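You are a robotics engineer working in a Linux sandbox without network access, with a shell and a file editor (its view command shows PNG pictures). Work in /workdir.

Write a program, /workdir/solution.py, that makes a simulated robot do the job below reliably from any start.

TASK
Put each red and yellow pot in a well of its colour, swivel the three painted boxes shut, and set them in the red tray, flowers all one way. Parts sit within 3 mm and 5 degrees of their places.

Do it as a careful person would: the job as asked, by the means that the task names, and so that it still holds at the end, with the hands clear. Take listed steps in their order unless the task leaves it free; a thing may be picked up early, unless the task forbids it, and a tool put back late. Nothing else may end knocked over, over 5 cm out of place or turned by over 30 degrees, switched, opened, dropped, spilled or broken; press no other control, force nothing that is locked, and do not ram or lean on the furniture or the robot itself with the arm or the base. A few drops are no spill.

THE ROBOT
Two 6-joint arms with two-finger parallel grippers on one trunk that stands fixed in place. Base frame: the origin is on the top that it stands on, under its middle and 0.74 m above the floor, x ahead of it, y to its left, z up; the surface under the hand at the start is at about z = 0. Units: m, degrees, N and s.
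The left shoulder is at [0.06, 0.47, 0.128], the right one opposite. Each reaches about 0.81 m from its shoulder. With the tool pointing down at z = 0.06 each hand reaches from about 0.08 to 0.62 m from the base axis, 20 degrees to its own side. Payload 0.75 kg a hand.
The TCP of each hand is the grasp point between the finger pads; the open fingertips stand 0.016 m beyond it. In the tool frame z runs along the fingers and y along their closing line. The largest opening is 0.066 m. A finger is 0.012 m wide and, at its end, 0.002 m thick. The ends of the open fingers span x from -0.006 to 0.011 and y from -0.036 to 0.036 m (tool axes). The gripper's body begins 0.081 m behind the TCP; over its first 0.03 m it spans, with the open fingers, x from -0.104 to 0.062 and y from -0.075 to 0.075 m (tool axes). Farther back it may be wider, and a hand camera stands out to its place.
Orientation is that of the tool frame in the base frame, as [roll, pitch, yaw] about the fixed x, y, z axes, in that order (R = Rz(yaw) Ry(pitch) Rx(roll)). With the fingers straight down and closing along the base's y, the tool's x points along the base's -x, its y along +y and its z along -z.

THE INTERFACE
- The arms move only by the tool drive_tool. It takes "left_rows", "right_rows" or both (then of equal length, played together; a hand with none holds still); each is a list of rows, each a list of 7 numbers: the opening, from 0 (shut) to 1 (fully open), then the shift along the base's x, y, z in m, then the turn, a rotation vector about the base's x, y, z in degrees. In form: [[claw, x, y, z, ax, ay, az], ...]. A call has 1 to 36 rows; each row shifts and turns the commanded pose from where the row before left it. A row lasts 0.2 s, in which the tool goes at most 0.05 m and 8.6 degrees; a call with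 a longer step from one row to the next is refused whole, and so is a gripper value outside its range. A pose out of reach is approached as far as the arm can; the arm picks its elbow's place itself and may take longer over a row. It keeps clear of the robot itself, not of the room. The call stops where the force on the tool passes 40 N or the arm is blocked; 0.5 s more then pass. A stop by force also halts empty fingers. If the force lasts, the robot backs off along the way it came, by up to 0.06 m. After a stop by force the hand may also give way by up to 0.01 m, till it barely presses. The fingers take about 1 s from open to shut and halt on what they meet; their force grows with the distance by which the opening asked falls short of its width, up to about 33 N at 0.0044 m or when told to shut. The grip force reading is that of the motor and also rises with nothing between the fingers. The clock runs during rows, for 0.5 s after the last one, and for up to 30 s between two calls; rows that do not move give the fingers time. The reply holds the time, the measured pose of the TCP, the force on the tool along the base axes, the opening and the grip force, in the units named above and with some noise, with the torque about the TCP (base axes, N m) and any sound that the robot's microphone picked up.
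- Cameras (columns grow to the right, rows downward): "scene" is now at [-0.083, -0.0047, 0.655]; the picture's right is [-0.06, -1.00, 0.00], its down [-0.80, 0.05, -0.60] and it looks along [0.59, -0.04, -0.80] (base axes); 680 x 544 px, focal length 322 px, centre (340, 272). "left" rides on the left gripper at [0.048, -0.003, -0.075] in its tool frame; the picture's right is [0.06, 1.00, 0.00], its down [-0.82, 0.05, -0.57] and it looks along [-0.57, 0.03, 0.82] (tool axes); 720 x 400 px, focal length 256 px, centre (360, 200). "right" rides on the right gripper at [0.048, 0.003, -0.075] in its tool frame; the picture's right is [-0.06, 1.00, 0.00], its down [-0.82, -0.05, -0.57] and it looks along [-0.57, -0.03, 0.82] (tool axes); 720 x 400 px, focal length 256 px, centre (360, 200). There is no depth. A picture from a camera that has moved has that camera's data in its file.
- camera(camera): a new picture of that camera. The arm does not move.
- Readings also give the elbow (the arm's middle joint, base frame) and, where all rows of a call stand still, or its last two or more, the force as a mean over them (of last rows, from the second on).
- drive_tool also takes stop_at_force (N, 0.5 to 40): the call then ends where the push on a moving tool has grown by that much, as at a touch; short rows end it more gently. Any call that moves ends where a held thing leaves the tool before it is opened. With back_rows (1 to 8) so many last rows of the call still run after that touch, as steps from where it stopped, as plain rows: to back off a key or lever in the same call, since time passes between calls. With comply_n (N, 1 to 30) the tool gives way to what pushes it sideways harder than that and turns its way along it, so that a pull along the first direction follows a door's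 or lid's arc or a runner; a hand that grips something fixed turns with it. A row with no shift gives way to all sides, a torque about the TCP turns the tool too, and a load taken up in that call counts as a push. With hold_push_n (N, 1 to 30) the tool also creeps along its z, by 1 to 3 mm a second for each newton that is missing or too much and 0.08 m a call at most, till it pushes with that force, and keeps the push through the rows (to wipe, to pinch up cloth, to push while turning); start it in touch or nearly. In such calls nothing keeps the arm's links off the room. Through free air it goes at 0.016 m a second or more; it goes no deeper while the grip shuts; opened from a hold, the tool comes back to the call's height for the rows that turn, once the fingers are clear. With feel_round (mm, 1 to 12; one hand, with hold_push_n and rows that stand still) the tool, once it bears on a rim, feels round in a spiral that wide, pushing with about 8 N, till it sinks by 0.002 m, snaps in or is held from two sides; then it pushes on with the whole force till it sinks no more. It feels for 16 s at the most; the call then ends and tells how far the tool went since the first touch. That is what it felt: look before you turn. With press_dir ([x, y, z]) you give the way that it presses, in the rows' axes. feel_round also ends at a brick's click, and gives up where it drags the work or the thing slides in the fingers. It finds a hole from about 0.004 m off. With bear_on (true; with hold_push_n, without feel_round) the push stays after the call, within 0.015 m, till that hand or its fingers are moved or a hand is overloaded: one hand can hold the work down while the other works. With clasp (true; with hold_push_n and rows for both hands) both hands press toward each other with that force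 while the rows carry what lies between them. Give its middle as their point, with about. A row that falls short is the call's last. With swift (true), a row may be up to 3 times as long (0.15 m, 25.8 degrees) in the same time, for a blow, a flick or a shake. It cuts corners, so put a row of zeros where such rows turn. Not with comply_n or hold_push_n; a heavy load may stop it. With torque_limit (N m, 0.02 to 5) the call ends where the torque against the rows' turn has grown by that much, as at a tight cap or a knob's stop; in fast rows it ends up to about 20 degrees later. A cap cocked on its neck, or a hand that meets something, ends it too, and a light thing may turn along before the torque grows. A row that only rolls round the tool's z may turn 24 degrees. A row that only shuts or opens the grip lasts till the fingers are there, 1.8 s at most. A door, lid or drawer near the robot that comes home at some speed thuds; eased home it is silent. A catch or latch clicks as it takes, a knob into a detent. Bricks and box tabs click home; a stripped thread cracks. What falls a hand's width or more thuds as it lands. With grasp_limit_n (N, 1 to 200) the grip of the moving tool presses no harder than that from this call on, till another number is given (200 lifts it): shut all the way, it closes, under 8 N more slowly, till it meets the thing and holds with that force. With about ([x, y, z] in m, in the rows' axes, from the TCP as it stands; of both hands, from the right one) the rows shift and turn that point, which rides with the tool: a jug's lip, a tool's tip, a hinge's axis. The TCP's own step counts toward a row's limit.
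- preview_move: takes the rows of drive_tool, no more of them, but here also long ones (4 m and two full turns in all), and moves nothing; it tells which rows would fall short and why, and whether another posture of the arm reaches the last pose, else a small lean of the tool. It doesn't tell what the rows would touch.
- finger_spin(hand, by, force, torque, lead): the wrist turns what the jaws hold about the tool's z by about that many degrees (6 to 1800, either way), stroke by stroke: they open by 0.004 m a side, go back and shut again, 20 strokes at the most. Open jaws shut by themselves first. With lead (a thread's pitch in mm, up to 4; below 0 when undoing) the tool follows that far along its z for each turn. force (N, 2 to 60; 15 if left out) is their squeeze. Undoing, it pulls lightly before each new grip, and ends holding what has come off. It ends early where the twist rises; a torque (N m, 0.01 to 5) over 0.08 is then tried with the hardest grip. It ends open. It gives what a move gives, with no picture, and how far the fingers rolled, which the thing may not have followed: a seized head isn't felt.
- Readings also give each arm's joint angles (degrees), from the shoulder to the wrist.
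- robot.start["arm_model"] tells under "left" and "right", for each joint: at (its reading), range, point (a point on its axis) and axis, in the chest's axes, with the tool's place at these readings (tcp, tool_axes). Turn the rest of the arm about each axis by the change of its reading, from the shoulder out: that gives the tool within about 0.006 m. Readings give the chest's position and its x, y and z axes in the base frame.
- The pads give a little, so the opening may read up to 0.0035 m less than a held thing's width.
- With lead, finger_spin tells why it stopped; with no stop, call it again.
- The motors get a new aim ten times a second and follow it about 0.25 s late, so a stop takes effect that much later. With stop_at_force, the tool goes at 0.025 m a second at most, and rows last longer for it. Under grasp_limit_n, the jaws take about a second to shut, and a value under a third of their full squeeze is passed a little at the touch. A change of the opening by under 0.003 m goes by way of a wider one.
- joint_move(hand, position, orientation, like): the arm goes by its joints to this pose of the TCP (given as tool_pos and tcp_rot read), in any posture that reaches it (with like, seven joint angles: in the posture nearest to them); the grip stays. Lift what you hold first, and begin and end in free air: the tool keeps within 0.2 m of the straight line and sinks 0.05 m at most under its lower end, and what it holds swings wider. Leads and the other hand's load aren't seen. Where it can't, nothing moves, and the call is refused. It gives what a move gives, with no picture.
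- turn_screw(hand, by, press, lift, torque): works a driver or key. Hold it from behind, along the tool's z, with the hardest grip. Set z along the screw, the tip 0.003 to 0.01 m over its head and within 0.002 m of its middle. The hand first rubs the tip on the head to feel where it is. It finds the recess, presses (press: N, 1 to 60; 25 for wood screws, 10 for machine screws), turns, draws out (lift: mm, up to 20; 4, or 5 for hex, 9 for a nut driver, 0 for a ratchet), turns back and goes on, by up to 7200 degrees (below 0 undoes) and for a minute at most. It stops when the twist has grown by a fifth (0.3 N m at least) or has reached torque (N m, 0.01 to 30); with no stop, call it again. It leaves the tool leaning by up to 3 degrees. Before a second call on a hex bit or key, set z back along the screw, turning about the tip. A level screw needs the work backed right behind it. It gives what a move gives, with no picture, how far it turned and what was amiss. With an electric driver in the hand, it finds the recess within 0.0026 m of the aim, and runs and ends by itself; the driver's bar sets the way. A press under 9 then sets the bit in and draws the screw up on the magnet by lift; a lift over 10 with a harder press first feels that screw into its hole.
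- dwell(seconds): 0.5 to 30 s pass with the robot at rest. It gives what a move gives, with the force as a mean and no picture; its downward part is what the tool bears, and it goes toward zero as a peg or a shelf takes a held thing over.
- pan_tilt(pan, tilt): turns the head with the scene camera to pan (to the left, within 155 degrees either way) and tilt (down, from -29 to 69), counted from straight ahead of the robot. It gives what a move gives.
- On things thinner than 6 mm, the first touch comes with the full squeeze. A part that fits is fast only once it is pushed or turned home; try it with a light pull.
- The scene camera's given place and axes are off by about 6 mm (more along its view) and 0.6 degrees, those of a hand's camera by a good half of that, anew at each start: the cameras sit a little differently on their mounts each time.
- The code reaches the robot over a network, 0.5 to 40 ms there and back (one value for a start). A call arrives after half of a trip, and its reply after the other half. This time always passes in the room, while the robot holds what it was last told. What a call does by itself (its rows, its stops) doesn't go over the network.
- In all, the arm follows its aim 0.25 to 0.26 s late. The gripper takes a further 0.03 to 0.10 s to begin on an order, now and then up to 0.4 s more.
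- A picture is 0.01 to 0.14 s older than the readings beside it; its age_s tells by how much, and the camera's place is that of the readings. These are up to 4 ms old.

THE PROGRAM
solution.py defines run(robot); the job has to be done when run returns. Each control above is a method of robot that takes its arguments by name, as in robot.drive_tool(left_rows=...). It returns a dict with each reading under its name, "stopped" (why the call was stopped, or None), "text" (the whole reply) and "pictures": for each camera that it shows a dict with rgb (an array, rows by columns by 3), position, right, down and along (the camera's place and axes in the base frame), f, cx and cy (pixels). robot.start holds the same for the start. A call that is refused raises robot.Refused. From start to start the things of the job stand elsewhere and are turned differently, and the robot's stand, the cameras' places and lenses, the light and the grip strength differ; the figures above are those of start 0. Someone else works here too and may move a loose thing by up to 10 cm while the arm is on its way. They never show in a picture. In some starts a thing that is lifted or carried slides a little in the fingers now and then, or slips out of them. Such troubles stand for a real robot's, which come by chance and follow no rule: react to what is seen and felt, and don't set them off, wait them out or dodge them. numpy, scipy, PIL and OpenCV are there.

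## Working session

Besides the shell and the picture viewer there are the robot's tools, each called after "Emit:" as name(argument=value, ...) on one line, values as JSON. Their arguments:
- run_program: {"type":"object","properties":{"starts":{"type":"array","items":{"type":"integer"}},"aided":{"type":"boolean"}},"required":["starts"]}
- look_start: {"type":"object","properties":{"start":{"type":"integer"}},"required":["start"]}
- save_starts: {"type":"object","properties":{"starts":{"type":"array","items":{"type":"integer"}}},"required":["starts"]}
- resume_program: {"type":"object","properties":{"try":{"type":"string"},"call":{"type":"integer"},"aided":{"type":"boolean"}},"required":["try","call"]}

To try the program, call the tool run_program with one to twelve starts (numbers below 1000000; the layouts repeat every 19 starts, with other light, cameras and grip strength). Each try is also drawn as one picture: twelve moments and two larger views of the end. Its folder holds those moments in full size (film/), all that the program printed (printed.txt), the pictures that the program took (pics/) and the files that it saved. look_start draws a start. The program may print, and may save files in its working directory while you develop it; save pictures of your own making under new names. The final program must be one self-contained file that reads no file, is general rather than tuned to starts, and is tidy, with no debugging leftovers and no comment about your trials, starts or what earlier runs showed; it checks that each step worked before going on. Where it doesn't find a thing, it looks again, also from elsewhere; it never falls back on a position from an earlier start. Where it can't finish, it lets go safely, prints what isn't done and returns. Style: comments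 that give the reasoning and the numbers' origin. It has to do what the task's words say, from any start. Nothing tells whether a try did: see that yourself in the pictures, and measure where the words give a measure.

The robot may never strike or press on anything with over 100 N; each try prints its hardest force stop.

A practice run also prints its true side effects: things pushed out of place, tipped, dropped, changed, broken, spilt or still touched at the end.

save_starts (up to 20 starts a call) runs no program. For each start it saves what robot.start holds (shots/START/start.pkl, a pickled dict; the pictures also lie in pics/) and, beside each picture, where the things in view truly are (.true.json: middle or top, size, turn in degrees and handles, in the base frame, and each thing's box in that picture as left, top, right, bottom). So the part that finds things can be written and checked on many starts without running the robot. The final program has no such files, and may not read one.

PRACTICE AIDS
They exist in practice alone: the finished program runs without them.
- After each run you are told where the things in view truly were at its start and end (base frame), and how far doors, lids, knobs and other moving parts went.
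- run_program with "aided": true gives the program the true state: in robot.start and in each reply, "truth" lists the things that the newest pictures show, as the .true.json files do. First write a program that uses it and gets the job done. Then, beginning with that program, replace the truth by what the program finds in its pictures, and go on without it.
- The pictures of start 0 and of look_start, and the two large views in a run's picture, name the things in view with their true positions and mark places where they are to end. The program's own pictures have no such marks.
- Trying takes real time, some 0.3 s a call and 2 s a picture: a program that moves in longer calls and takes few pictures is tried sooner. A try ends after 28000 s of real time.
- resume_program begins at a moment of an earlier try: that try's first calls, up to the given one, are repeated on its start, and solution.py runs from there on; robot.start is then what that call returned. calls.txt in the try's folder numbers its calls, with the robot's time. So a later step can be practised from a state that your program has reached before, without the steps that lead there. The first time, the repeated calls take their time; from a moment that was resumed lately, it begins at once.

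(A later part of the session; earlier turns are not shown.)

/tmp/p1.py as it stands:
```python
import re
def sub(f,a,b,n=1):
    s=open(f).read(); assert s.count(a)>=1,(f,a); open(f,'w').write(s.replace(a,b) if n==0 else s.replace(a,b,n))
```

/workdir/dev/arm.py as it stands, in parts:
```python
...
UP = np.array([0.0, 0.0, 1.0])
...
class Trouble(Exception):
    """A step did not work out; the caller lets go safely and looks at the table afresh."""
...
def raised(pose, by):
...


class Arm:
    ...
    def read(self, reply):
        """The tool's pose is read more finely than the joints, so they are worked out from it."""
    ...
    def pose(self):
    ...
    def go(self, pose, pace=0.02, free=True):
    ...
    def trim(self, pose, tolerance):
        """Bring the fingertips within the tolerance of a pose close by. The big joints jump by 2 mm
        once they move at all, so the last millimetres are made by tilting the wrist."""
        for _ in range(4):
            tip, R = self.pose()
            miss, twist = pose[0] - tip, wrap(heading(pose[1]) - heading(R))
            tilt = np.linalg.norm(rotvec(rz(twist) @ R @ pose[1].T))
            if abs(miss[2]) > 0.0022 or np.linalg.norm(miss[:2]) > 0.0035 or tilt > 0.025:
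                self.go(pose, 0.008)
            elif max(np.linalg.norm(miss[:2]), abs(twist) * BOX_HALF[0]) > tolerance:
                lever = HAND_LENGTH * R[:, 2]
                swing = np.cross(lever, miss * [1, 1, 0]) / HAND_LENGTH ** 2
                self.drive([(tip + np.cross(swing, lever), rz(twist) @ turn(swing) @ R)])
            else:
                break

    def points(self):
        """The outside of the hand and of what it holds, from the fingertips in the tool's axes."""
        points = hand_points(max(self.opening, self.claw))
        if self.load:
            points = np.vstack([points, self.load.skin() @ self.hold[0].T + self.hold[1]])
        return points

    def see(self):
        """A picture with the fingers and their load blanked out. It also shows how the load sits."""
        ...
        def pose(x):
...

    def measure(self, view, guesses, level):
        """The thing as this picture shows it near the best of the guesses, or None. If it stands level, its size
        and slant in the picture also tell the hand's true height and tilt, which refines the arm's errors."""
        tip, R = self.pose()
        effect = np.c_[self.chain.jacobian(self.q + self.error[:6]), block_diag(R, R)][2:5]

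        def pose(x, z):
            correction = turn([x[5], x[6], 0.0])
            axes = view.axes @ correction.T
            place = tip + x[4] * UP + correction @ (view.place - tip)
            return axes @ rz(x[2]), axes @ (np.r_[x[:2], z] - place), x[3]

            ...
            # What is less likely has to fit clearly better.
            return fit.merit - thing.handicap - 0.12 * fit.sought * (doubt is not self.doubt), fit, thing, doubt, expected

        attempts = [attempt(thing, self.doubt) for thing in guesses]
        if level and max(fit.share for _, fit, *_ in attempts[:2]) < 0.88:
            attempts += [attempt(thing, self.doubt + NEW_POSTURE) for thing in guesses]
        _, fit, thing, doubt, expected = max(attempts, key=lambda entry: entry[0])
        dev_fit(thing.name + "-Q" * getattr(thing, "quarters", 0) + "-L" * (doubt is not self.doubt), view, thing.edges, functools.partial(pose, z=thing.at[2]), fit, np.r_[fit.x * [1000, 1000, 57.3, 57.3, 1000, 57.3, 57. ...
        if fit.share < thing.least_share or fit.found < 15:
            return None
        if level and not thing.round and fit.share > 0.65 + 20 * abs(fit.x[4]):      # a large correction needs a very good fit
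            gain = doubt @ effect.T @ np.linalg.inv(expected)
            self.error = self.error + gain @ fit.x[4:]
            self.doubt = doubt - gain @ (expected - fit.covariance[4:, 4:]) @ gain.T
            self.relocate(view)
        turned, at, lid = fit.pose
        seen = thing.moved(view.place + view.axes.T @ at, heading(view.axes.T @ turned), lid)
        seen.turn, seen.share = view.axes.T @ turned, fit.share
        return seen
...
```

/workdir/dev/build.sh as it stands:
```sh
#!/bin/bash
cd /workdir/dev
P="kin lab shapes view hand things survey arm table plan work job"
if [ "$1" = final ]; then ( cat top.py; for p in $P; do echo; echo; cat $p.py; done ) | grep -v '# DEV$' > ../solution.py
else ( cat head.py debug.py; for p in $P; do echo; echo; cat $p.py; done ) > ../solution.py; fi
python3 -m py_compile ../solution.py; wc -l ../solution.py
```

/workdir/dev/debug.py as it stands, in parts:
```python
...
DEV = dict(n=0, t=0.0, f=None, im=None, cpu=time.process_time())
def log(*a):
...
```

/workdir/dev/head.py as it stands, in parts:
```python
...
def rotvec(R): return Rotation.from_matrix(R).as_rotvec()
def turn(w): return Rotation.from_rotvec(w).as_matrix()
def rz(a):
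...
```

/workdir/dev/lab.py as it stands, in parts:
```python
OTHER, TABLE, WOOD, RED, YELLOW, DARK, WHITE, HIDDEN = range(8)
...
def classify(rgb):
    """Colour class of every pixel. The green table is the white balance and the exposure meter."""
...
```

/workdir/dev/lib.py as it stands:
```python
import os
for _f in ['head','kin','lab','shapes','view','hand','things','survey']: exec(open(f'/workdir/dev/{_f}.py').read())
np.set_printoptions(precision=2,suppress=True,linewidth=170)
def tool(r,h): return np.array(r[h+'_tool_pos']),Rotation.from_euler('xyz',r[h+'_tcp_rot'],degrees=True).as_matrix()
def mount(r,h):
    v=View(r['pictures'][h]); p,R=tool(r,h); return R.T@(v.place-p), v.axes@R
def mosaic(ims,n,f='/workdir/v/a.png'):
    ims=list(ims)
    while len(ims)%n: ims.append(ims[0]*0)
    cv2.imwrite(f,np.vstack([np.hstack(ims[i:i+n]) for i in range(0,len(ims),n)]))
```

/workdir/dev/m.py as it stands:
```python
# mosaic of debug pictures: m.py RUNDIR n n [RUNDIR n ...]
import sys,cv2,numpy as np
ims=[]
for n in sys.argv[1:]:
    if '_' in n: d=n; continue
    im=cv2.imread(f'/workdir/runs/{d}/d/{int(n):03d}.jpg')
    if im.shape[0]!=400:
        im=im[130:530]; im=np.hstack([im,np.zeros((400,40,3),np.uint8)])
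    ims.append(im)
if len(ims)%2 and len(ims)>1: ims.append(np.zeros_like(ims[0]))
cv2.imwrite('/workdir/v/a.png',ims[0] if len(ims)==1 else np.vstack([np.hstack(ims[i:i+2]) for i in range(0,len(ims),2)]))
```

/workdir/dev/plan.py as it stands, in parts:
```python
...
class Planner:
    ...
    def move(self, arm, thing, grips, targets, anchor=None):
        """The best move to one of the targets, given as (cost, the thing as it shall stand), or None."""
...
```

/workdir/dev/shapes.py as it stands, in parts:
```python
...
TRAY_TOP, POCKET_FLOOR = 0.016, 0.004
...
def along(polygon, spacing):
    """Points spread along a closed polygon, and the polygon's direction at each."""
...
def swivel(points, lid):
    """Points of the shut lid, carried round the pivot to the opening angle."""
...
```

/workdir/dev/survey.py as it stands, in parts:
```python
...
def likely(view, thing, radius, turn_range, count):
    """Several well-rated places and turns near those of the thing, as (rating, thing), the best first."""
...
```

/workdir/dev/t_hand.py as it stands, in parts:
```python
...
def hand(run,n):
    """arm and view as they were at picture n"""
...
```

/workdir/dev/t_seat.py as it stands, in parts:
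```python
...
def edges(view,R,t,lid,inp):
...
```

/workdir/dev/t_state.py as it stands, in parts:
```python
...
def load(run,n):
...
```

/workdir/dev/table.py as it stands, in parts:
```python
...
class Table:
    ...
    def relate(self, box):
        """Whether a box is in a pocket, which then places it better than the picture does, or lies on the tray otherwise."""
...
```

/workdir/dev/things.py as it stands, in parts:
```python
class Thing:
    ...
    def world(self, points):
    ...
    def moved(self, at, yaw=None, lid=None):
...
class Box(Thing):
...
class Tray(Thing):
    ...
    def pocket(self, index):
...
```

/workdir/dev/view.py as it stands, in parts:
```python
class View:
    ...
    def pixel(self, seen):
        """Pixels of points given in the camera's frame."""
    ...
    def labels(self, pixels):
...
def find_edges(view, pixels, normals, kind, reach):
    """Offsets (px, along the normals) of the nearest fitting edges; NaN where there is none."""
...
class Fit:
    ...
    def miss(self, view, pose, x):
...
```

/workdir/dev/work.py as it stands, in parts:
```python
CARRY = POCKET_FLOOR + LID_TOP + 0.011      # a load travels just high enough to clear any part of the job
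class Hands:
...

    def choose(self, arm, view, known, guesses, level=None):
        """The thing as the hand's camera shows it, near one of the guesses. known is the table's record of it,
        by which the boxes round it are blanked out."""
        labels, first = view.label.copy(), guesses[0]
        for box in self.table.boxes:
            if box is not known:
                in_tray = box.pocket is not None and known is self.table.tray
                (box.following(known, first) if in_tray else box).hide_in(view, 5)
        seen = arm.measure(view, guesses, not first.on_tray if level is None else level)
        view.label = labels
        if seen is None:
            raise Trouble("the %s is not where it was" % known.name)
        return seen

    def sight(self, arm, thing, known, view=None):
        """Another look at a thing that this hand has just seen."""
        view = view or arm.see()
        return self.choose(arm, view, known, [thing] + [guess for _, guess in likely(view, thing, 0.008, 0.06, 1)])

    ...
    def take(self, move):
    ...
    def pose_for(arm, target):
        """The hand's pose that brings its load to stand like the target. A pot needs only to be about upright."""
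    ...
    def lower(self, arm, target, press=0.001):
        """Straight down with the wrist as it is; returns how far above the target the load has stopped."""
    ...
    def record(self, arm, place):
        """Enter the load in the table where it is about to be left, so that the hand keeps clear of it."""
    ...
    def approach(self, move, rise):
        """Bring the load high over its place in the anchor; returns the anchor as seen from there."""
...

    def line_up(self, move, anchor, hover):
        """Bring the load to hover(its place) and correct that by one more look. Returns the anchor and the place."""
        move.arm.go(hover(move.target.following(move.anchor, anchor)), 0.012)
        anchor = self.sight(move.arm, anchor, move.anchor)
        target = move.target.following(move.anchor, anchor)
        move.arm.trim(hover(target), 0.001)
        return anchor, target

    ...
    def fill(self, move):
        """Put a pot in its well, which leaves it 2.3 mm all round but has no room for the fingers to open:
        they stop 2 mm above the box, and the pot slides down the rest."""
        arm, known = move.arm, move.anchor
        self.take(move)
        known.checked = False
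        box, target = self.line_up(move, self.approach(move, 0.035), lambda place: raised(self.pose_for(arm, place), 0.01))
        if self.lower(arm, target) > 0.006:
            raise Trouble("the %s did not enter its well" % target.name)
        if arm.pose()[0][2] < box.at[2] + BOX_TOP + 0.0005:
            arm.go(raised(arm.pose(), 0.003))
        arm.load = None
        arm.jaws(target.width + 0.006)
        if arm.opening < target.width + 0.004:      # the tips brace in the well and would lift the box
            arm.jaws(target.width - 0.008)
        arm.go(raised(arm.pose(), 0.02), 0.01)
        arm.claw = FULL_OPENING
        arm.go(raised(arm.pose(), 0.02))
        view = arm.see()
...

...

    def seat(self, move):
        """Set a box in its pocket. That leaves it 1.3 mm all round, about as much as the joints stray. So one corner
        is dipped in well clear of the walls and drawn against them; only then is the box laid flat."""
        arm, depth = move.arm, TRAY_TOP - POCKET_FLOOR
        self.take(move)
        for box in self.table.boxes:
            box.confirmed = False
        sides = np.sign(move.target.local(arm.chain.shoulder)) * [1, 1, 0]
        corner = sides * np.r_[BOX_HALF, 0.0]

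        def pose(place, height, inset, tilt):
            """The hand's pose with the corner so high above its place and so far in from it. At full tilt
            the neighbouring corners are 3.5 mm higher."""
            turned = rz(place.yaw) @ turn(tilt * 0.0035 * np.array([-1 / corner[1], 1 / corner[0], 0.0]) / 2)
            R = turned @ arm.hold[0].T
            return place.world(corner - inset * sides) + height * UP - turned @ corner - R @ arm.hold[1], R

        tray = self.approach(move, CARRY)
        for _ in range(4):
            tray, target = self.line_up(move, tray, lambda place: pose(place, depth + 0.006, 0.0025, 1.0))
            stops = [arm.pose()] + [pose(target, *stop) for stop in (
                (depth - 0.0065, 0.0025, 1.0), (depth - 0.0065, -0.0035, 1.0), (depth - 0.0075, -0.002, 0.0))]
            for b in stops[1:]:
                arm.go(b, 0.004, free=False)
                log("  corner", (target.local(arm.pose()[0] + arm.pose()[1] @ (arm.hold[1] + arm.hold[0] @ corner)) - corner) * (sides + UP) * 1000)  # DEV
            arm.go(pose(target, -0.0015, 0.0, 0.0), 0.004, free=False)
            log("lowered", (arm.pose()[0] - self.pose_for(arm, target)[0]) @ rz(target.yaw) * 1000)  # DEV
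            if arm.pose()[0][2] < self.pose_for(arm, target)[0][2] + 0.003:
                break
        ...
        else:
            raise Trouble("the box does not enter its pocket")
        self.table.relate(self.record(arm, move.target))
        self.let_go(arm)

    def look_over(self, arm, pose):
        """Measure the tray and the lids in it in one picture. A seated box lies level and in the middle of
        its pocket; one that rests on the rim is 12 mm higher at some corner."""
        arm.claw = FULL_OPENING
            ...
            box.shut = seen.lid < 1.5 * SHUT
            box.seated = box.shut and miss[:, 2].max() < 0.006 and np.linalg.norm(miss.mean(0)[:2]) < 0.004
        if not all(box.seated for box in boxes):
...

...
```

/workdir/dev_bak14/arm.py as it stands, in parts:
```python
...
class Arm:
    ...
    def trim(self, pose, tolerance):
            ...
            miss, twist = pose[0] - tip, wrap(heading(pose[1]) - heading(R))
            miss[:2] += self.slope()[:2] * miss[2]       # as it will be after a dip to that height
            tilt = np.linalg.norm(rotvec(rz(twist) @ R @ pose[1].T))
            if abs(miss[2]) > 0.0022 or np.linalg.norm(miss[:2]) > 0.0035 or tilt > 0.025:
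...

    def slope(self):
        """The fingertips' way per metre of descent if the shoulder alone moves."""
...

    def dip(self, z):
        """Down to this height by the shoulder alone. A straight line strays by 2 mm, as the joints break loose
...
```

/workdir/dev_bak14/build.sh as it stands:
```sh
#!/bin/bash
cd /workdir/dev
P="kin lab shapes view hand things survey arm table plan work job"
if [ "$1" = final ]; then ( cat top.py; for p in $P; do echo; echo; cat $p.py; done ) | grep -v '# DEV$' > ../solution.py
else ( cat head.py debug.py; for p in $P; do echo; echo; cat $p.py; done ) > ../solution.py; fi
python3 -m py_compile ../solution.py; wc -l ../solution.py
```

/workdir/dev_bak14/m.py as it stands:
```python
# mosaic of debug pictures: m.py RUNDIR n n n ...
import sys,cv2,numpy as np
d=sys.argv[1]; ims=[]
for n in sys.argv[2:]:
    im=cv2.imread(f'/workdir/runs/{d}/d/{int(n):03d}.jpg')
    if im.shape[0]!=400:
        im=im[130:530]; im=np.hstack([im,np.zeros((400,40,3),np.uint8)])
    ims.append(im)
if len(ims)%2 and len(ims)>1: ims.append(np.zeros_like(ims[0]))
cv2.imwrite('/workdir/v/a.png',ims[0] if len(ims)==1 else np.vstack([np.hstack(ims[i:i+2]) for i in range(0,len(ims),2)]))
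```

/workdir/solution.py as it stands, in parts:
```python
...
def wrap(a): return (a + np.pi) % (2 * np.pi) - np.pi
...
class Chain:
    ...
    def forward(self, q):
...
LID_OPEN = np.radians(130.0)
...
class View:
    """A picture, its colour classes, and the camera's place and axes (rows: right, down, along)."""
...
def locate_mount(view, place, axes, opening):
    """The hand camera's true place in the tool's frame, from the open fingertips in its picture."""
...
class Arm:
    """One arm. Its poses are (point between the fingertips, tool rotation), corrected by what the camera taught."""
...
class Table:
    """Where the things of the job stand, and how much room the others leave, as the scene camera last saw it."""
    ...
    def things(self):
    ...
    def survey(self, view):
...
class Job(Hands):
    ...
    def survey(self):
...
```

```bash
cd /workdir/runs; for r in 014*; do grep -A2 -B1 " dipped" $r/log.txt | grep -E "dip|lowered|RIM" | sed -E 's/^ *[0-9]+ //; s/ +/ /g' | tr '\n' ' ' | sed 's/ dip \[/\ndip [/g'; echo; done; echo; grep -A1 -B3 "ON RIM" 014_start2[056]/log.txt | grep -E "drive|RIM" | sed -E 's/ +/ /g' | cut -c1-170 | head -20
```

```text
dip [-0. 2. -0. 0. 0.2 -0. ] 1.8 dipped [-1.5 1.4 4.6] lowered [ 1.3 -1.2 -0.2]
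dip [-0. 1.7 0. 0.1 -0.1 -0.2] 1.8 dipped [-1.2 1. 6.2] lowered [-0.4 0.4 0.1]
dip [-0. 1.2 0.2 0. -0.5 -0. ] 1.7 dipped [0.1 0.5 9. ] lowered [0.7 0.2 0.4] 
dip [-0. 1.3 0. 0. -0.1 0. ] 1.0 dipped [ 0. -1. 3.3] lowered [ 0.4 -0.5 0.1]
dip [-0.1 1.4 0.1 0.1 -0. -0.1] 1.4 dipped [1. 1.5 5.9] lowered [0.4 0.8 1.1]
dip [-0. 0.8 -0.2 -0.1 -0.2 -0.1] 1.4 dipped [-1.2 1.9 12.4] ON RIM
dip [-0. 1. 0. 0.1 -0.4 -0.1] 1.3 dipped [0.1 0.1 8. ] lowered [-0. -0.4 0.8]
dip [-0. 0.7 0.1 -0.1 -0. 0. ] 1.1 dipped [-0. -1.2 9.3] lowered [0.1 1.4 1.5] 
dip [-0. 0.9 0. 0. 0. -0. ] 1.5 dipped [ 0.3 -0.1 10.5] ON RIM
dip [-0. 1.2 0.1 -0.2 -0.2 0.2] 1.5 dipped [-0.2 -0.7 8. ] lowered [0.3 1.3 0.5]
dip [ 0.1 0.6 -0.1 -0.1 -0.5 -0.1] 1.1 dipped [ 0.8 -1.7 11.2] ON RIM
dip [-0. 0.5 0.1 0.1 -0.6 0. ] 1.2 dipped [ 0.5 -1.4 11.4] ON RIM
dip [-0. 0.5 -0.2 0.2 0.3 -0.1] 0.9 dipped [ 1.1 0.1 10.8] ON RIM
dip [ 0. 1. 0.1 -0. -0.3 0. ] 1.2 dipped [-0.9 0.5 7.4] lowered [ 0.7 -0.2 2. ]
dip [ 0. 1.4 -0. 0.4 -0.3 -0. ] 1.6 dipped [-0.1 0.1 7.1] lowered [ 0.5 -0.6 0.6] 
dip [ 0. 1.3 -0. -0.2 -0.3 0.1] 1.2 dipped [-0.5 -0.1 5.3] lowered [ 0.8 -0.4 0.2]
dip [ 0. 0.2 0.3 0. -0.3 0. ] 1.2 dipped [-0.1 -0.5 13.4] ON RIM
dip [-0. 0.8 0.1 0.1 -0.4 -0. ] 1.4 dipped [ 1. 0. 10.6] ON RIM
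dip [-0. 0.5 0.2 0.2 -0.3 0. ] 1.1 dipped [ 1.3 -0.3 10.5] ON RIM
dip [ 0. 0.8 0. -0. -0.3 0.1] 1.4 dipped [-1.6 -0.6 11.5] ON RIM
dip [ 0. 1. 0.2 0.1 0. -0. ] 1.2 dipped [0.5 1.3 6.5] lowered [ 0.6 -0.2 0.4]
dip [-0. 1.3 -0.2 -0.1 0. 0. ] 1.7 dipped [ 0. -0. 9.8] ON RIM
dip [ 0. 1.7 -0. 0.1 -0. 0.1] 1.8 dipped [-0.3 -0.5 6.9] lowered [-0.2 -0.5 -0.7]
dip [-0. 1.3 -0. -0. -0.4 -0.1] 1.4 dipped [-0.8 0. 7.9] lowered [0.5 1.4 0.7] 
dip [ 0. 0.9 0.2 0.2 -0.1 0.1] 1.0 dipped [-0.8 0.5 6. ] lowered [-0. -0.2 0.5]
dip [-0. 0.9 0. 0.1 -0.5 -0.1] 1.2 dipped [ 0. -0.8 8.9] lowered [ 0.5 -1.2 0. ]
dip [-0. 0.8 -0.2 -0. -0.2 0.1] 1.3 dipped [ 0.8 1. 11.7] ON RIM
dip [-0. 1.1 0.1 -0. -0.1 -0. ] 1.3 dipped [ 0.2 -0.4 7.8] lowered [ 0.6 -0.1 0.6] 
dip [ 0. 1.2 0.2 -0. -0.3 0.1] 1.2 dipped [-0.6 0.1 5.1] lowered [-0.4 0. 0.9]
dip [ 0. 1.2 0. -0. -0.2 -0.1] 1.3 dipped [-0. -0.6 7. ] lowered [-0.1 0.1 0.5]
dip [ 0. 1.3 -0.1 0.1 -0.3 -0.1] 1.1 dipped [ 0.1 -0.6 4.6] lowered [-0.1 -1.4 0.2]
dip [ 0. 0.8 -0. -0.1 -0.1 0.1] 1.1 dipped [-0.2 -0.4 9.2] lowered [-0.4 -0.1 0.4] 

014_start25/log.txt- 506 drive 1 [-0.3 -0.7 0.1] [-0. 0. -0.1 -0.2 0.2 -0. ] sag [ 0. -0.7 0.2 0. -1. 0.4]
014_start25/log.txt: 508 ON RIM
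014_start26/log.txt- 413 drive 1 [-0.1 -0.4 0. ] [-0. 0. -0. -0. 0.1 -0.1] sag [ 0. -1. -0.3 -0.1 -0.5 0. ]
014_start26/log.txt: 415 ON RIM
014_start26/log.txt- 456 drive 1 [-1. -0.1 0.1] [ 0. -0. 0. -0.3 -0.2 -0.1] sag [-0.1 -0.4 -0.7 0.3 -0.4 -0.1]
014_start26/log.txt: 458 ON RIM
014_start26/log.txt- 462 drive 1 [-0.4 0.2 0.1] [ 0. -0. 0.1 -0.1 -0.1 -0. ] sag [-0.1 -0.3 -0.8 0.1 -0.4 -0.1]
014_start26/log.txt: 464 ON RIM
014_start26/log.txt- 471 drive 1 [ 0.6 -0.1 -1.5] [ 0. -0. -0.2 0.1 0.3 -0.1] sag [-0. -0.4 -0.8 0.2 -0.2 -0.1]
014_start26/log.txt: 473 ON RIM
```

```bash
cd /workdir/dev; cat > /tmp/e4.py <<'EOF'
exec(open('/tmp/p1.py').read())
old=open('/workdir/dev_bak14/arm.py').read()
a=old.index("    def slope(self):"); b=old.index("    def points(self):")
sub('arm.py',"    def points(self):",old[a:b]+"    def points(self):")
sub('arm.py',"            tilt = np.linalg.norm(rotvec(rz(twist)","            miss[:2] += self.slope()[:2] * miss[2]       # as it will be after a dip to that height\n            tilt = np.linalg.norm(rotvec(rz(twist)")
sub('arm.py',"def measure(self, view, guesses, level):","def measure(self, view, guesses, level, least=15):")
sub('arm.py',"fit.found < 15:","fit.found < least:")
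sub('arm.py',"""        and slant in the picture also tell the hand's true height and tilt, which refines the arm's errors.\"\"\"""",
"""        and slant in the picture also tell the hand's true height and tilt, which refines the arm's errors.
        So many edge points must fit at the least.\"\"\"""")
sub('arm.py',"if level and not thing.round and fit.share > 0.65 + 20 * abs(fit.x[4]):      # a large correction needs a very good fit",
 "# A large correction needs a very good fit.\n        if level and not thing.round and fit.found >= 25 and fit.share > 0.65 + 20 * abs(fit.x[4]):")
sub('work.py',"def choose(self, arm, view, known, guesses, level=None):","def choose(self, arm, view, known, guesses, level=None, least=15):")
sub('work.py',"not first.on_tray if level is None else level)","not first.on_tray if level is None else level, least)")
sub('work.py','''        """Another look at a thing that this hand has just seen."""''','''        """Another look at a thing that this hand has just seen. A few edges will do, since a load may hide the rest."""''')
sub('work.py',"likely(view, thing, 0.008, 0.06, 1)])","likely(view, thing, 0.008, 0.06, 1)], least=8)")
s=open('work.py').read()
s=s.replace("def line_up(self, move, anchor, hover):","def line_up(self, move, anchor, hover, tolerance):").replace("move.arm.trim(hover(target), 0.001)","move.arm.trim(hover(target), tolerance)")
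s=s.replace("lambda place: raised(self.pose_for(arm, place), 0.01))","lambda place: raised(self.pose_for(arm, place), 0.01), 0.001)")
a=s.index("    def seat(self"); b=s.index("        self.table.relate(self.record(arm, move.target))")
s=s[:a]+'''    def seat(self, move):
        """Set a box in its pocket. That leaves it 1.3 mm all round, little more than the joints stray. So it dips in
        gently first; if it meets the rim, it is lifted and lined up anew, as sliding it would drag the tray along."""
        arm, depth = move.arm, TRAY_TOP - POCKET_FLOOR
        self.take(move)
        for box in self.table.boxes:
            box.confirmed = False

        def hover(aside, place):
            """From here a dip of 4 mm brings the box to the rim, so far aside from the middle."""
            tip, R = self.pose_for(arm, place.moved(place.world(aside)))
            return tip + depth * UP - 0.004 * arm.slope(), R

        tray = self.approach(move, CARRY)
        # After two misses the camera's error is to blame, and the aim is shifted in turn.
        for aside in 0.001 * np.array([[0, 0, 0], [0, 0, 0], [1, 0, 0], [-1, 0, 0], [0, 1, 0], [0, -1, 0]]):
            tray, target = self.line_up(move, tray, functools.partial(hover, aside), 0.0005)
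            rim = self.pose_for(arm, target)[0][2] + depth
            arm.dip(rim - 0.006)
            log("dipped", (arm.pose()[0] - self.pose_for(arm, target)[0]) @ rz(target.yaw) * 1000)  # DEV
            if arm.pose()[0][2] < rim - 0.001 and self.lower(arm, target, 0.002) < 0.004:
                break
            log("ON RIM")  # DEV
            arm.see()  # DEV
            arm.go(raised(self.pose_for(arm, target), depth + 0.014), 0.008, free=False)
        else:
            raise Trouble("the box does not enter its pocket")
'''+s[b:]
s=s.replace('''box.seated = box.shut and miss[:, 2].max() < 0.006 and np.linalg.norm(miss.mean(0)[:2]) < 0.004''','''lift = (miss[:, 2] + np.roll(miss[:, 2], 1)).max() / 2
            box.seated = box.shut and lift < 0.0065 and np.linalg.norm(miss.mean(0)[:2]) < 0.005''')
s=s.replace('''its pocket; one that rests on the rim is 12 mm higher at some corner."""''','''its pocket; one that rests on the rim is 12 mm higher along some side. Bright lids seem up to 4 mm nearer."""''')
open('work.py','w').write(s)
EOF
python3 /tmp/e4.py; ./build.sh; grep -h "seat check" ../runs/015*/log.txt | sed -E 's/.*\] \[ *(\S+) +(\S+) +(\S+)\].*/\1 \2/' | awk '{print sqrt($1*$1+$2*$2)}' | sort -n | tail -4; grep -B8 -A12 "not where" ../runs/015_start30/log.txt | grep -E "SURVEY|STEP|TROUBLE|fit" | sed -E 's/ +/ /g' | cut -c1-200 | sed -n 1,16p
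```

```text
2120 ../solution.py
489
522
674
697
 94 SURVEY #21 cpu 17 b(168,226,-77,l130|0.98 0.64) b(454,338,139,l128|0.91 0.61) b(426,-279,87,l124RY|0.87 0.49) r(247,-211|0.98 0.83) r(104,30|0.97 0.97) y(138,86|1.00 0.99) y(351,-98|0.94 0.92) t(3
 94 STEP fill left yellow pot (138,86)->(163,248) merit 1.94 grip x0 z8 yaw 285 lean 0 open 48
 102 fit #22 yellow pot share 0.00 n 0 [138.1 86.3 -0. 0. 0. 0. 0. 8. 8. 0. ]
 102 TROUBLE the yellow pot is not where it was 
 107 SURVEY #23 cpu 20 b(168,226,-77,l130|0.98 0.64) b(454,338,139,l128|0.91 0.64) b(427,-279,86,l125RY|0.87 0.49) r(247,-211|0.98 0.82) r(104,30|0.97 0.97) y(69,106|1.00 0.81) y(351,-98|0.94 0.90) t(
 107 STEP fill left red pot (104,30)->(173,204) merit 1.94 grip x0 z8 yaw 345 lean 0 open 48
 114 fit #24 red pot share 1.00 n 70 [93.7 26. -0. 0. -1.5 0.1 0. 0.4 0.4 0. ]
 116 fit #25 red pot share 0.94 n 66 [100.3 27. -0. 0. -0.9 0.1 0.1 0.2 0.1 0. ]
 118 fit #26 red pot share 0.94 n 66 [100.2 27. -0. 0. 0.4 0. 0.2 0.2 0.1 0. ]
 283 fit #57 yellow pot share 1.00 n 48 [ 427. -300.1 0. 0. 0.5 -0.1 -0.8 3.2 3.4 0. ]
 285 fit #58 box share 0.41 n 31 [ 436. -277.9 79. 130.2 0.1 0. -0. 1.6 0.6 2. ]
 285 TROUBLE the box is not where it was 
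 289 SURVEY #59 cpu 49 b(166,224,-76,l130RY|1.00 0.69) b(457,340,135,l129RY|0.96 0.66) b(427,-279,86,l125RY|0.87 0.50) t(354,64,57|1.00 0.76)
 289 STEP shut [ 427.1 -279. ] right -0.31 0.0
 293 fit #60 box share 0.89 n 272 [ 432.7 -278.5 78.6 130.3 0.3 -0. -0.1 0.3 0.2 0.1]
 293 fit #60 red pot share 1.00 n 48 [ 434.5 -255.3 0. 0. 1. 0.2 -0.5 2.5 2.9 0. ]
```

```bash
cd /workdir/dev; ./build.sh; python3 m.py 015_start30 57 58 59 60; grep -h "seat check" ../runs/015*/log.txt | python3 -c "
import sys,re,numpy as np
v=[np.array(re.findall(r'\[(.*?)\]',l)[1].split(),float) for l in sys.stdin]
print(np.sort([np.hypot(a[0],a[1]) for a in v])[-6:])"
```

```text
2120 ../solution.py
[2.96141858 2.98328678 3.25269119 3.47131099 3.56931366 3.88973007]
```

View /workdir/v/a.png

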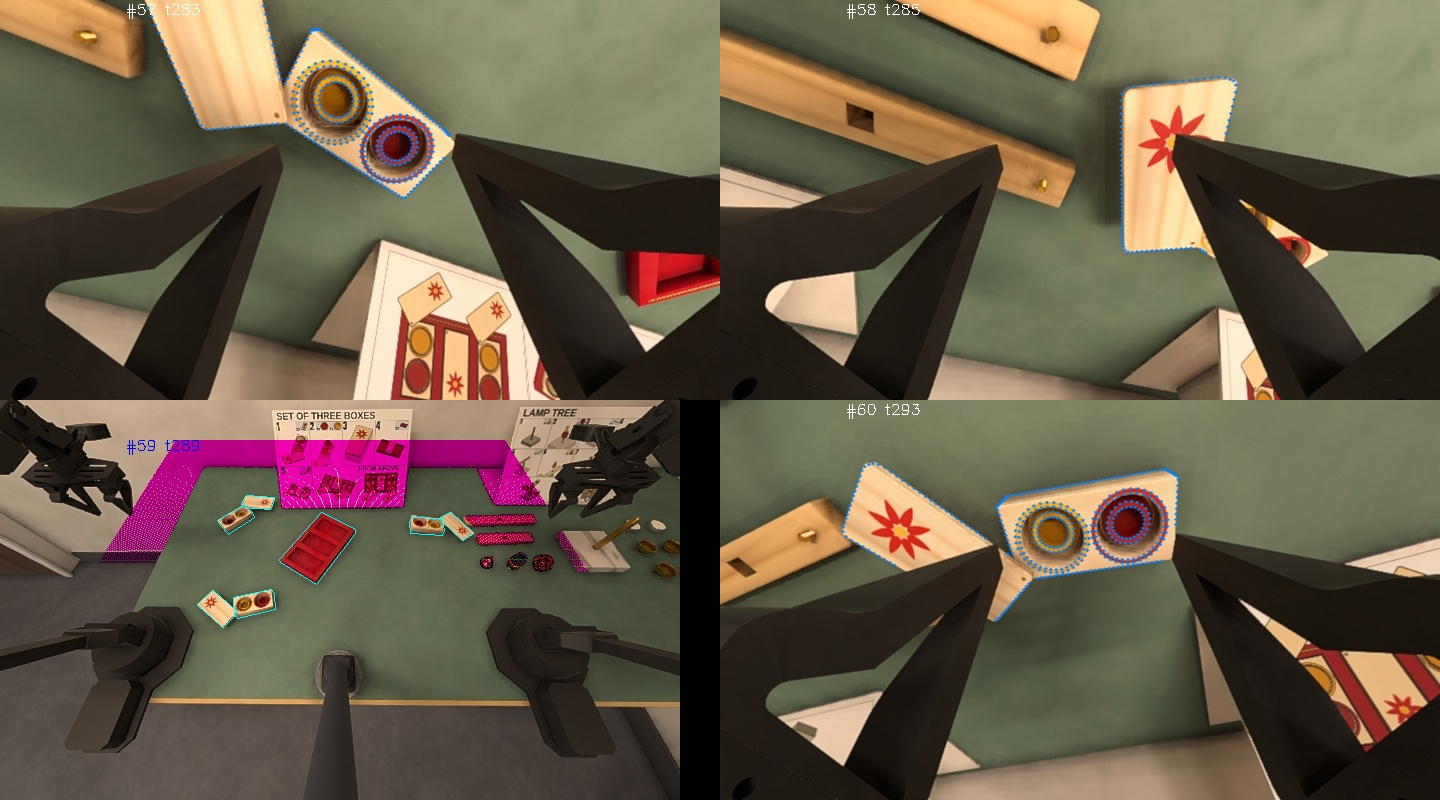

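```bash
cd /workdir/dev; cat > t_cls.py <<'EOF'
exec(open('/workdir/dev/t_hand.py').read())
pal=np.array([[255,0,255],[60,140,60],[120,180,230],[0,0,255],[0,255,255],[30,30,30],[255,255,255],[128,128,128]],np.uint8)
ims=[]
for a in sys.argv[1:]:
    run,n=a.split(':'); r=pickle.load(open(f'/workdir/runs/{run}/d/{int(n):03d}.pkl','rb')); rgb=cv2.imdecode(r['png'],1)
    im=pal[classify(rgb.astype(np.float32))]
    if im.shape[0]!=400: im=np.hstack([im[130:530],np.zeros((400,40,3),np.uint8)])
    ims.append(im)
    if r['side']!='scene':
        s=cv2.GaussianBlur(rgb.astype(np.float32),(0,0),0.6)+6; u,v=np.log(s[...,0]/s[...,1]),np.log(s[...,2]/s[...,1]); g=(u<-0.02)&(u>-0.35)&(v<-0.08)&(v>-0.42)&(s[...,1]>50)
        print(a,g.mean(),np.median(u[g]),np.median(v[g]))
while len(ims)%2: ims.append(ims[0]*0)
cv2.imwrite('/workdir/v/a.png',np.vstack([np.hstack(ims[i:i+2]) for i in range(0,len(ims),2)]))
EOF
python3 t_cls.py 015_start30:58 015_start30:59 015_start30:60 015_start30:98
```

```text
015_start30:58 0.3429027777777778 -0.052370157 -0.27909064
015_start30:60 0.41492708333333334 -0.04831319 -0.2759174
015_start30:98 0.07111805555555556 -0.037756182 -0.27572238
```

View /workdir/v/a.png

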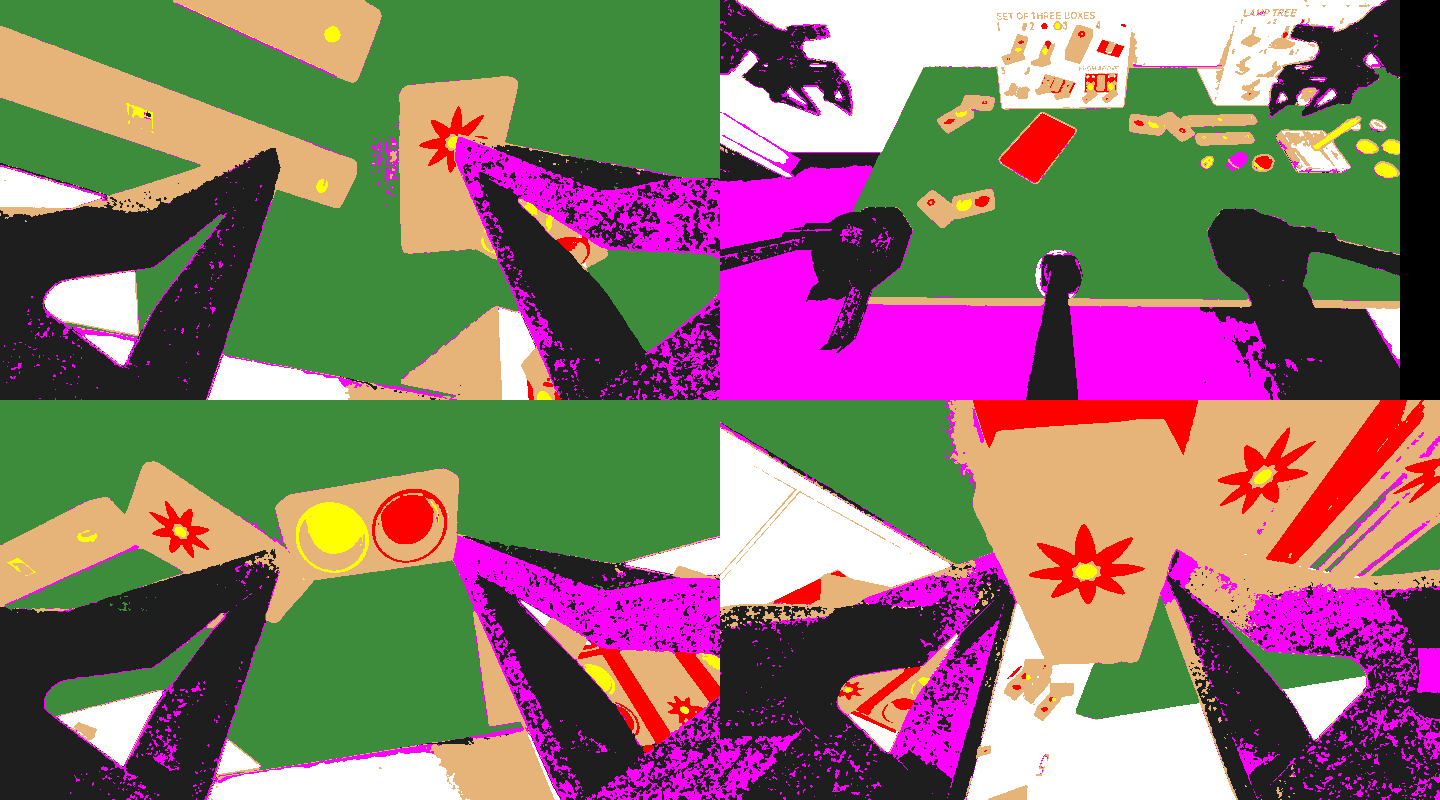

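```bash
cd /workdir/dev; ls ../shots | wc -l; cat t_sur.py; cat > /tmp/t58.py <<'EOF'
exec(open('/workdir/dev/t_hand.py').read())
a,v,r=hand('015_start30',58)
b=Box([0.436,-0.2779,0],79/57.3,130.2/57.3)
R=v.axes@rz(b.yaw); t=v.axes@(b.at-v.place)
for kind,p,w,ol in b.edges(v,R,t,b.lid):
    A,B=(v.pixel((swivel(q,b.lid) if ol else q)@R.T+t) for q in (p,p+1e-4*w)); way=(B-A)/np.linalg.norm(B-A,axis=1)[:,None]; N=np.c_[-way[:,1],way[:,0]]
    op=(v.labels(A+3*N)!=HIDDEN)&(v.labels(A-3*N)!=HIDDEN); print(kind,ol,find_edges(v,A,N,kind,4)[op])
EOF
python3 /tmp/t58.py
```

```text
19
exec(open('lib.py').read())
import json,sys
def drawthings(v,things,Z=2):
    im=cv2.resize(v.rgb.astype('u1')[...,::-1],None,fx=Z,fy=Z,interpolation=cv2.INTER_CUBIC).copy()
    for t in things:
        for s in t.solids():
            p=v.project(t.world(s)); cv2.polylines(im,[np.rint((p[hull(p)]+.5)*Z-.5).astype('i4')],True,(255,255,0),1)
        if isinstance(t,Box): cv2.circle(im,tuple(np.rint((v.project(t.world(swivel(FLOWER,t.lid)))+.5)*Z).astype(int)),3,(255,0,0),-1)
    return im
if __name__=='__main__':
  ims=[]
  for s in range(19):
    S=pickle.load(open(f'../shots/{s}/start.pkl','rb')); T=json.load(open(f'../shots/{s}/pics/000_scene.true.json'))
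    T=T if isinstance(T,list) else T.get('things',T)
    t0=time.time(); v=View(S['pictures']['scene']); bd=find_backdrop(v); al=distance_to(bd)>0.012
    B=find_boxes(v,al,[LID_OPEN,0.0])
    for b in B: b.hide_in(v,1)
    tr=find_tray(v,al)
    if tr: tr.hide_in(v,1)
    P=find_pots(v,al,RED)+find_pots(v,al,YELLOW); t1=time.time()-t0
    def near(t):
        c=[x for x in T if t.name in x['name'] and 'lid' not in x['name']]
        if not c: return 'none'
        x=min(c,key=lambda x:np.linalg.norm(np.array(x['centre'][:2])-t.at[:2])); d=np.linalg.norm(np.array(x['centre'][:2])-t.at[:2])*1000
        if d>30: return 'FALSE(%.2f,%.2f)'%tuple(t.at[:2])
        return '%.0f'%d+('' if t.round else '/%.0fd'%np.degrees(wrap(t.yaw-np.radians(x['yaw']+(90 if t.name=='tray' else 0)))))+('/l%.0f'%np.degrees(t.lid) if t.name=='box' else '')
    print(s,'%.1fs'%t1,' '.join('%s:%s[%.2f %.2f]'%(t.name[0],near(t),t.rating,t.share) for t in B))
    im=drawthings(v,B+[tr]*(tr is not None)+P,1); u=np.rint(v.project(CELLS[bd])).astype(int); u=u[(u[:,0]>=0)&(u[:,0]<680)&(u[:,1]>=0)]; im[u[:,1],u[:,0],1]=0
    ims.append(im[180:440,130:580])
  mosaic(ims,4)
wood False [-0.2 -0. ]
wood True [ nan  nan  nan  nan  nan -1.2  nan  nan  nan  nan  nan  nan  nan  nan  nan  nan  nan  nan  nan  nan  nan  nan  nan  nan  nan  nan  nan  nan  nan  nan  nan  nan  0.4 -0.1 -0.6 -0.8 -0.6 -0.6 -0.8
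 -0.6 -0.5 -0.6 -0.6 -0.4 -0.6 -0.5 -0.2 -0.5 -0.7 -0.8 -0.7 -0.6 -0.3 -0.6  0.9  1.5  1.1  nan  nan -0.5  nan  nan  nan  nan -0.4  nan -0.   0.2  0.4  0.4 -0.1  nan  nan]
('ring', 3) False []
('well', 3) False []
('ring', 4) False []
('well', 4) False []
```

Emit:
save_starts(starts=[200,201,202,203,204,205,206,207,208,209,210,211,212,213,214,215,216,217,218,219])

```text
shots/200: start.pkl, pics/000_scene.true.json, pics/000_right.true.json, pics/000_left.true.json
shots/201: start.pkl, pics/000_scene.true.json, pics/000_right.true.json, pics/000_left.true.json
shots/202: start.pkl, pics/000_scene.true.json, pics/000_right.true.json, pics/000_left.true.json
shots/203: start.pkl, pics/000_scene.true.json, pics/000_right.true.json, pics/000_left.true.json
shots/204: start.pkl, pics/000_scene.true.json, pics/000_right.true.json, pics/000_left.true.json
shots/205: start.pkl, pics/000_scene.true.json, pics/000_right.true.json, pics/000_left.true.json
shots/206: start.pkl, pics/000_scene.true.json, pics/000_right.true.json, pics/000_left.true.json
shots/207: start.pkl, pics/000_scene.true.json, pics/000_right.true.json, pics/000_left.true.json
shots/208: start.pkl, pics/000_scene.true.json, pics/000_right.true.json, pics/000_left.true.json
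shots/209: start.pkl, pics/000_scene.true.json, pics/000_right.true.json, pics/000_left.true.json
shots/210: start.pkl, pics/000_scene.true.json, pics/000_right.true.json, pics/000_left.true.json
shots/211: start.pkl, pics/000_scene.true.json, pics/000_right.true.json, pics/000_left.true.json
shots/212: start.pkl, pics/000_scene.true.json, pics/000_right.true.json, pics/000_left.true.json
shots/213: start.pkl, pics/000_scene.true.json, pics/000_right.true.json, pics/000_left.true.json
shots/214: start.pkl, pics/000_scene.true.json, pics/000_right.true.json, pics/000_left.true.json
shots/215: start.pkl, pics/000_scene.true.json, pics/000_right.true.json, pics/000_left.true.json
shots/216: start.pkl, pics/000_scene.true.json, pics/000_right.true.json, pics/000_left.true.json
shots/217: start.pkl, pics/000_scene.true.json, pics/000_right.true.json, pics/000_left.true.json
shots/218: start.pkl, pics/000_scene.true.json, pics/000_right.true.json, pics/000_left.true.json
shots/219: start.pkl, pics/000_scene.true.json, pics/000_right.true.json, pics/000_left.true.json
```

Emit:
save_starts(starts=[220,221,222,223,224,225,226,227,228,229,230,231,232,233,234,235,236,237,238,239])

```text
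shots/220: start.pkl, pics/000_scene.true.json, pics/000_right.true.json, pics/000_left.true.json
shots/221: start.pkl, pics/000_scene.true.json, pics/000_right.true.json, pics/000_left.true.json
shots/222: start.pkl, pics/000_scene.true.json, pics/000_right.true.json, pics/000_left.true.json
shots/223: start.pkl, pics/000_scene.true.json, pics/000_right.true.json, pics/000_left.true.json
shots/224: start.pkl, pics/000_scene.true.json, pics/000_right.true.json, pics/000_left.true.json
shots/225: start.pkl, pics/000_scene.true.json, pics/000_right.true.json, pics/000_left.true.json
shots/226: start.pkl, pics/000_scene.true.json, pics/000_right.true.json, pics/000_left.true.json
shots/227: start.pkl, pics/000_scene.true.json, pics/000_right.true.json, pics/000_left.true.json
shots/228: start.pkl, pics/000_scene.true.json, pics/000_right.true.json, pics/000_left.true.json
shots/229: start.pkl, pics/000_scene.true.json, pics/000_right.true.json, pics/000_left.true.json
shots/230: start.pkl, pics/000_scene.true.json, pics/000_right.true.json, pics/000_left.true.json
shots/231: start.pkl, pics/000_scene.true.json, pics/000_right.true.json, pics/000_left.true.json
shots/232: start.pkl, pics/000_scene.true.json, pics/000_right.true.json, pics/000_left.true.json
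shots/233: start.pkl, pics/000_scene.true.json, pics/000_right.true.json, pics/000_left.true.json
shots/234: start.pkl, pics/000_scene.true.json, pics/000_right.true.json, pics/000_left.true.json
shots/235: start.pkl, pics/000_scene.true.json, pics/000_right.true.json, pics/000_left.true.json
shots/236: start.pkl, pics/000_scene.true.json, pics/000_right.true.json, pics/000_left.true.json
shots/237: start.pkl, pics/000_scene.true.json, pics/000_right.true.json, pics/000_left.true.json
shots/238: start.pkl, pics/000_scene.true.json, pics/000_right.true.json, pics/000_left.true.json
shots/239: start.pkl, pics/000_scene.true.json, pics/000_right.true.json, pics/000_left.true.json
```

Emit:
save_starts(starts=[240,241,242,243,244,245,246,247,248,249,250,251,252,253,254,255,256,257,258,259])

```text
shots/240: start.pkl, pics/000_scene.true.json, pics/000_right.true.json, pics/000_left.true.json
shots/241: start.pkl, pics/000_scene.true.json, pics/000_right.true.json, pics/000_left.true.json
shots/242: start.pkl, pics/000_scene.true.json, pics/000_right.true.json, pics/000_left.true.json
shots/243: start.pkl, pics/000_scene.true.json, pics/000_right.true.json, pics/000_left.true.json
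shots/244: start.pkl, pics/000_scene.true.json, pics/000_right.true.json, pics/000_left.true.json
shots/245: start.pkl, pics/000_scene.true.json, pics/000_right.true.json, pics/000_left.true.json
shots/246: start.pkl, pics/000_scene.true.json, pics/000_right.true.json, pics/000_left.true.json
shots/247: start.pkl, pics/000_scene.true.json, pics/000_right.true.json, pics/000_left.true.json
shots/248: start.pkl, pics/000_scene.true.json, pics/000_right.true.json, pics/000_left.true.json
shots/249: start.pkl, pics/000_scene.true.json, pics/000_right.true.json, pics/000_left.true.json
shots/250: start.pkl, pics/000_scene.true.json, pics/000_right.true.json, pics/000_left.true.json
shots/251: start.pkl, pics/000_scene.true.json, pics/000_right.true.json, pics/000_left.true.json
shots/252: start.pkl, pics/000_scene.true.json, pics/000_right.true.json, pics/000_left.true.json
shots/253: start.pkl, pics/000_scene.true.json, pics/000_right.true.json, pics/000_left.true.json
shots/254: start.pkl, pics/000_scene.true.json, pics/000_right.true.json, pics/000_left.true.json
shots/255: start.pkl, pics/000_scene.true.json, pics/000_right.true.json, pics/000_left.true.json
shots/256: start.pkl, pics/000_scene.true.json, pics/000_right.true.json, pics/000_left.true.json
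shots/257: start.pkl, pics/000_scene.true.json, pics/000_right.true.json, pics/000_left.true.json
shots/258: start.pkl, pics/000_scene.true.json, pics/000_right.true.json, pics/000_left.true.json
shots/259: start.pkl, pics/000_scene.true.json, pics/000_right.true.json, pics/000_left.true.json
```

```bash
cd /workdir/dev; nproc; cat > t_all.py <<'EOF'
import sys,json,os,glob; os.chdir('/tmp'); exec(open('/workdir/solution.py').read())
from multiprocessing import Pool
def one(s):
    S=pickle.load(open(f'/workdir/shots/{s}/start.pkl','rb')); T=json.load(open(f'/workdir/shots/{s}/pics/000_scene.true.json')); T=T if isinstance(T,list) else T.get('things',T)
    casts=[]
    for c in ('scene','left','right'):
        soft=cv2.GaussianBlur(S['pictures'][c]['rgb'].astype(np.float32),(0,0),0.6)+6; u,v=np.log(soft[...,0]/soft[...,1]),np.log(soft[...,2]/soft[...,1])
        g=(u<0.08)&(u>-0.45)&(v<-0.02)&(v>-0.5)&(u+v<-0.2)&(soft[...,1]>40); casts.append([np.median(u[g]),np.median(v[g]),np.median(soft[...,1][g])])
    tb=Table(); tb.survey(View(S['pictures']['scene'])); notes=[]
    for t in tb.things():
        c=[x for x in T if t.name in x['name'] and 'lid' not in x['name']]
        x=min(c,key=lambda x:np.linalg.norm(np.array(x['centre'][:2])-t.at[:2])) if c else None
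        d=np.linalg.norm(np.array(x['centre'][:2])-t.at[:2])*1000 if c else 99
        if d>26: notes.append('FALSE %s(%.0f,%.0f)'%(t.name,*t.at[:2]*1000))
        elif t.name=='box' and (abs(wrap(t.yaw-np.radians(x['yaw'])))>0.17 or abs(t.lid-LID_OPEN)>0.2): notes.append('yaw %.0f lid %.0f'%(np.degrees(wrap(t.yaw-np.radians(x['yaw']))),np.degrees(t.lid)))
    if len(tb.boxes)<3 or not tb.tray or len(tb.pots)!=6: notes.append('boxes %d tray %d pots %d (truth %d)'%(len(tb.boxes),tb.tray is not None,len(tb.pots),sum(' pot' in x['name'] for x in T)))
    class Rb: start=S
    m=[]
    for side in ('left','right'):
        a=Arm(Rb,side); v=View(S['pictures'][side]); p,R=a.chain.forward(a.q); mt,r=locate_mount(v,R.T@(v.place-p),a.optics,a.opening); m.append([r,*(mt-R.T@(v.place-p))*1000])
    return s,casts,notes,m
if __name__=='__main__':
    R=Pool(4).map(one,sorted(int(d) for d in os.listdir('/workdir/shots')))
    np.set_printoptions(precision=2,suppress=True)
    C=np.array([r[1] for r in R]); print('cast min',C.min(0),'\nmax',C.max(0))
    M=np.array([r[3] for r in R]).reshape(-1,4); print('mount',M.min(0),M.max(0),M.std(0),np.sort(M[:,0])[:6])
    for r in R:
        if r[2]: print(r[0],r[0]%19,r[2])
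EOF
time OMP_NUM_THREADS=1 python3 t_all.py
```

```text
2
cast min [[-0.24 -0.29 89.98]
 [-0.24 -0.28 82.12]
 [-0.3  -0.28 82.83]] 
max [[ -0.05  -0.13 139.42]
 [ -0.05  -0.13 164.21]
 [ -0.06  -0.12 168.64]]
mount [  0.21  -6.95  -6.7  -10.1 ] [0.52 9.6  6.   8.15] [0.05 3.06 2.38 3.68] [0.21 0.21 0.22 0.23 0.25 0.26]
4 4 ['boxes 3 tray 1 pots 5 (truth 6)']
8 8 ['boxes 3 tray 1 pots 5 (truth 6)']
9 9 ['boxes 3 tray 1 pots 5 (truth 6)']
12 12 ['yaw 2 lid -1']
14 14 ['boxes 3 tray 1 pots 5 (truth 6)']
16 16 ['yaw -0 lid 2']
202 12 ['yaw 1 lid 0']
204 14 ['boxes 3 tray 1 pots 5 (truth 6)']
209 0 ['boxes 3 tray 1 pots 5 (truth 6)']
213 4 ['boxes 3 tray 1 pots 5 (truth 6)']
216 7 ['boxes 3 tray 1 pots 5 (truth 6)']
217 8 ['boxes 3 tray 1 pots 5 (truth 6)']
218 9 ['boxes 3 tray 1 pots 5 (truth 6)']
219 10 ['FALSE yellow pot(251,-435)', 'boxes 3 tray 1 pots 7 (truth 6)']
221 12 ['boxes 2 tray 1 pots 6 (truth 6)']
229 1 ['FALSE box(218,354)', 'FALSE box(403,-222)']
232 4 ['boxes 3 tray 1 pots 5 (truth 6)']
235 7 ['boxes 3 tray 1 pots 5 (truth 6)']
236 8 ['boxes 3 tray 1 pots 5 (truth 6)']
237 9 ['boxes 3 tray 1 pots 5 (truth 6)']
240 12 ['boxes 2 tray 1 pots 6 (truth 6)']
242 14 ['boxes 3 tray 1 pots 5 (truth 6)']
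249 2 ['FALSE box(506,311)']
251 4 ['boxes 3 tray 1 pots 4 (truth 6)']
254 7 ['boxes 3 tray 1 pots 5 (truth 6)']
255 8 ['boxes 3 tray 1 pots 5 (truth 6)']
256 9 ['boxes 3 tray 1 pots 5 (truth 6)']
259 12 ['boxes 2 tray 1 pots 6 (truth 6)']
real	4m25.297s
user	6m27.741s
sys	0m5.104s
```

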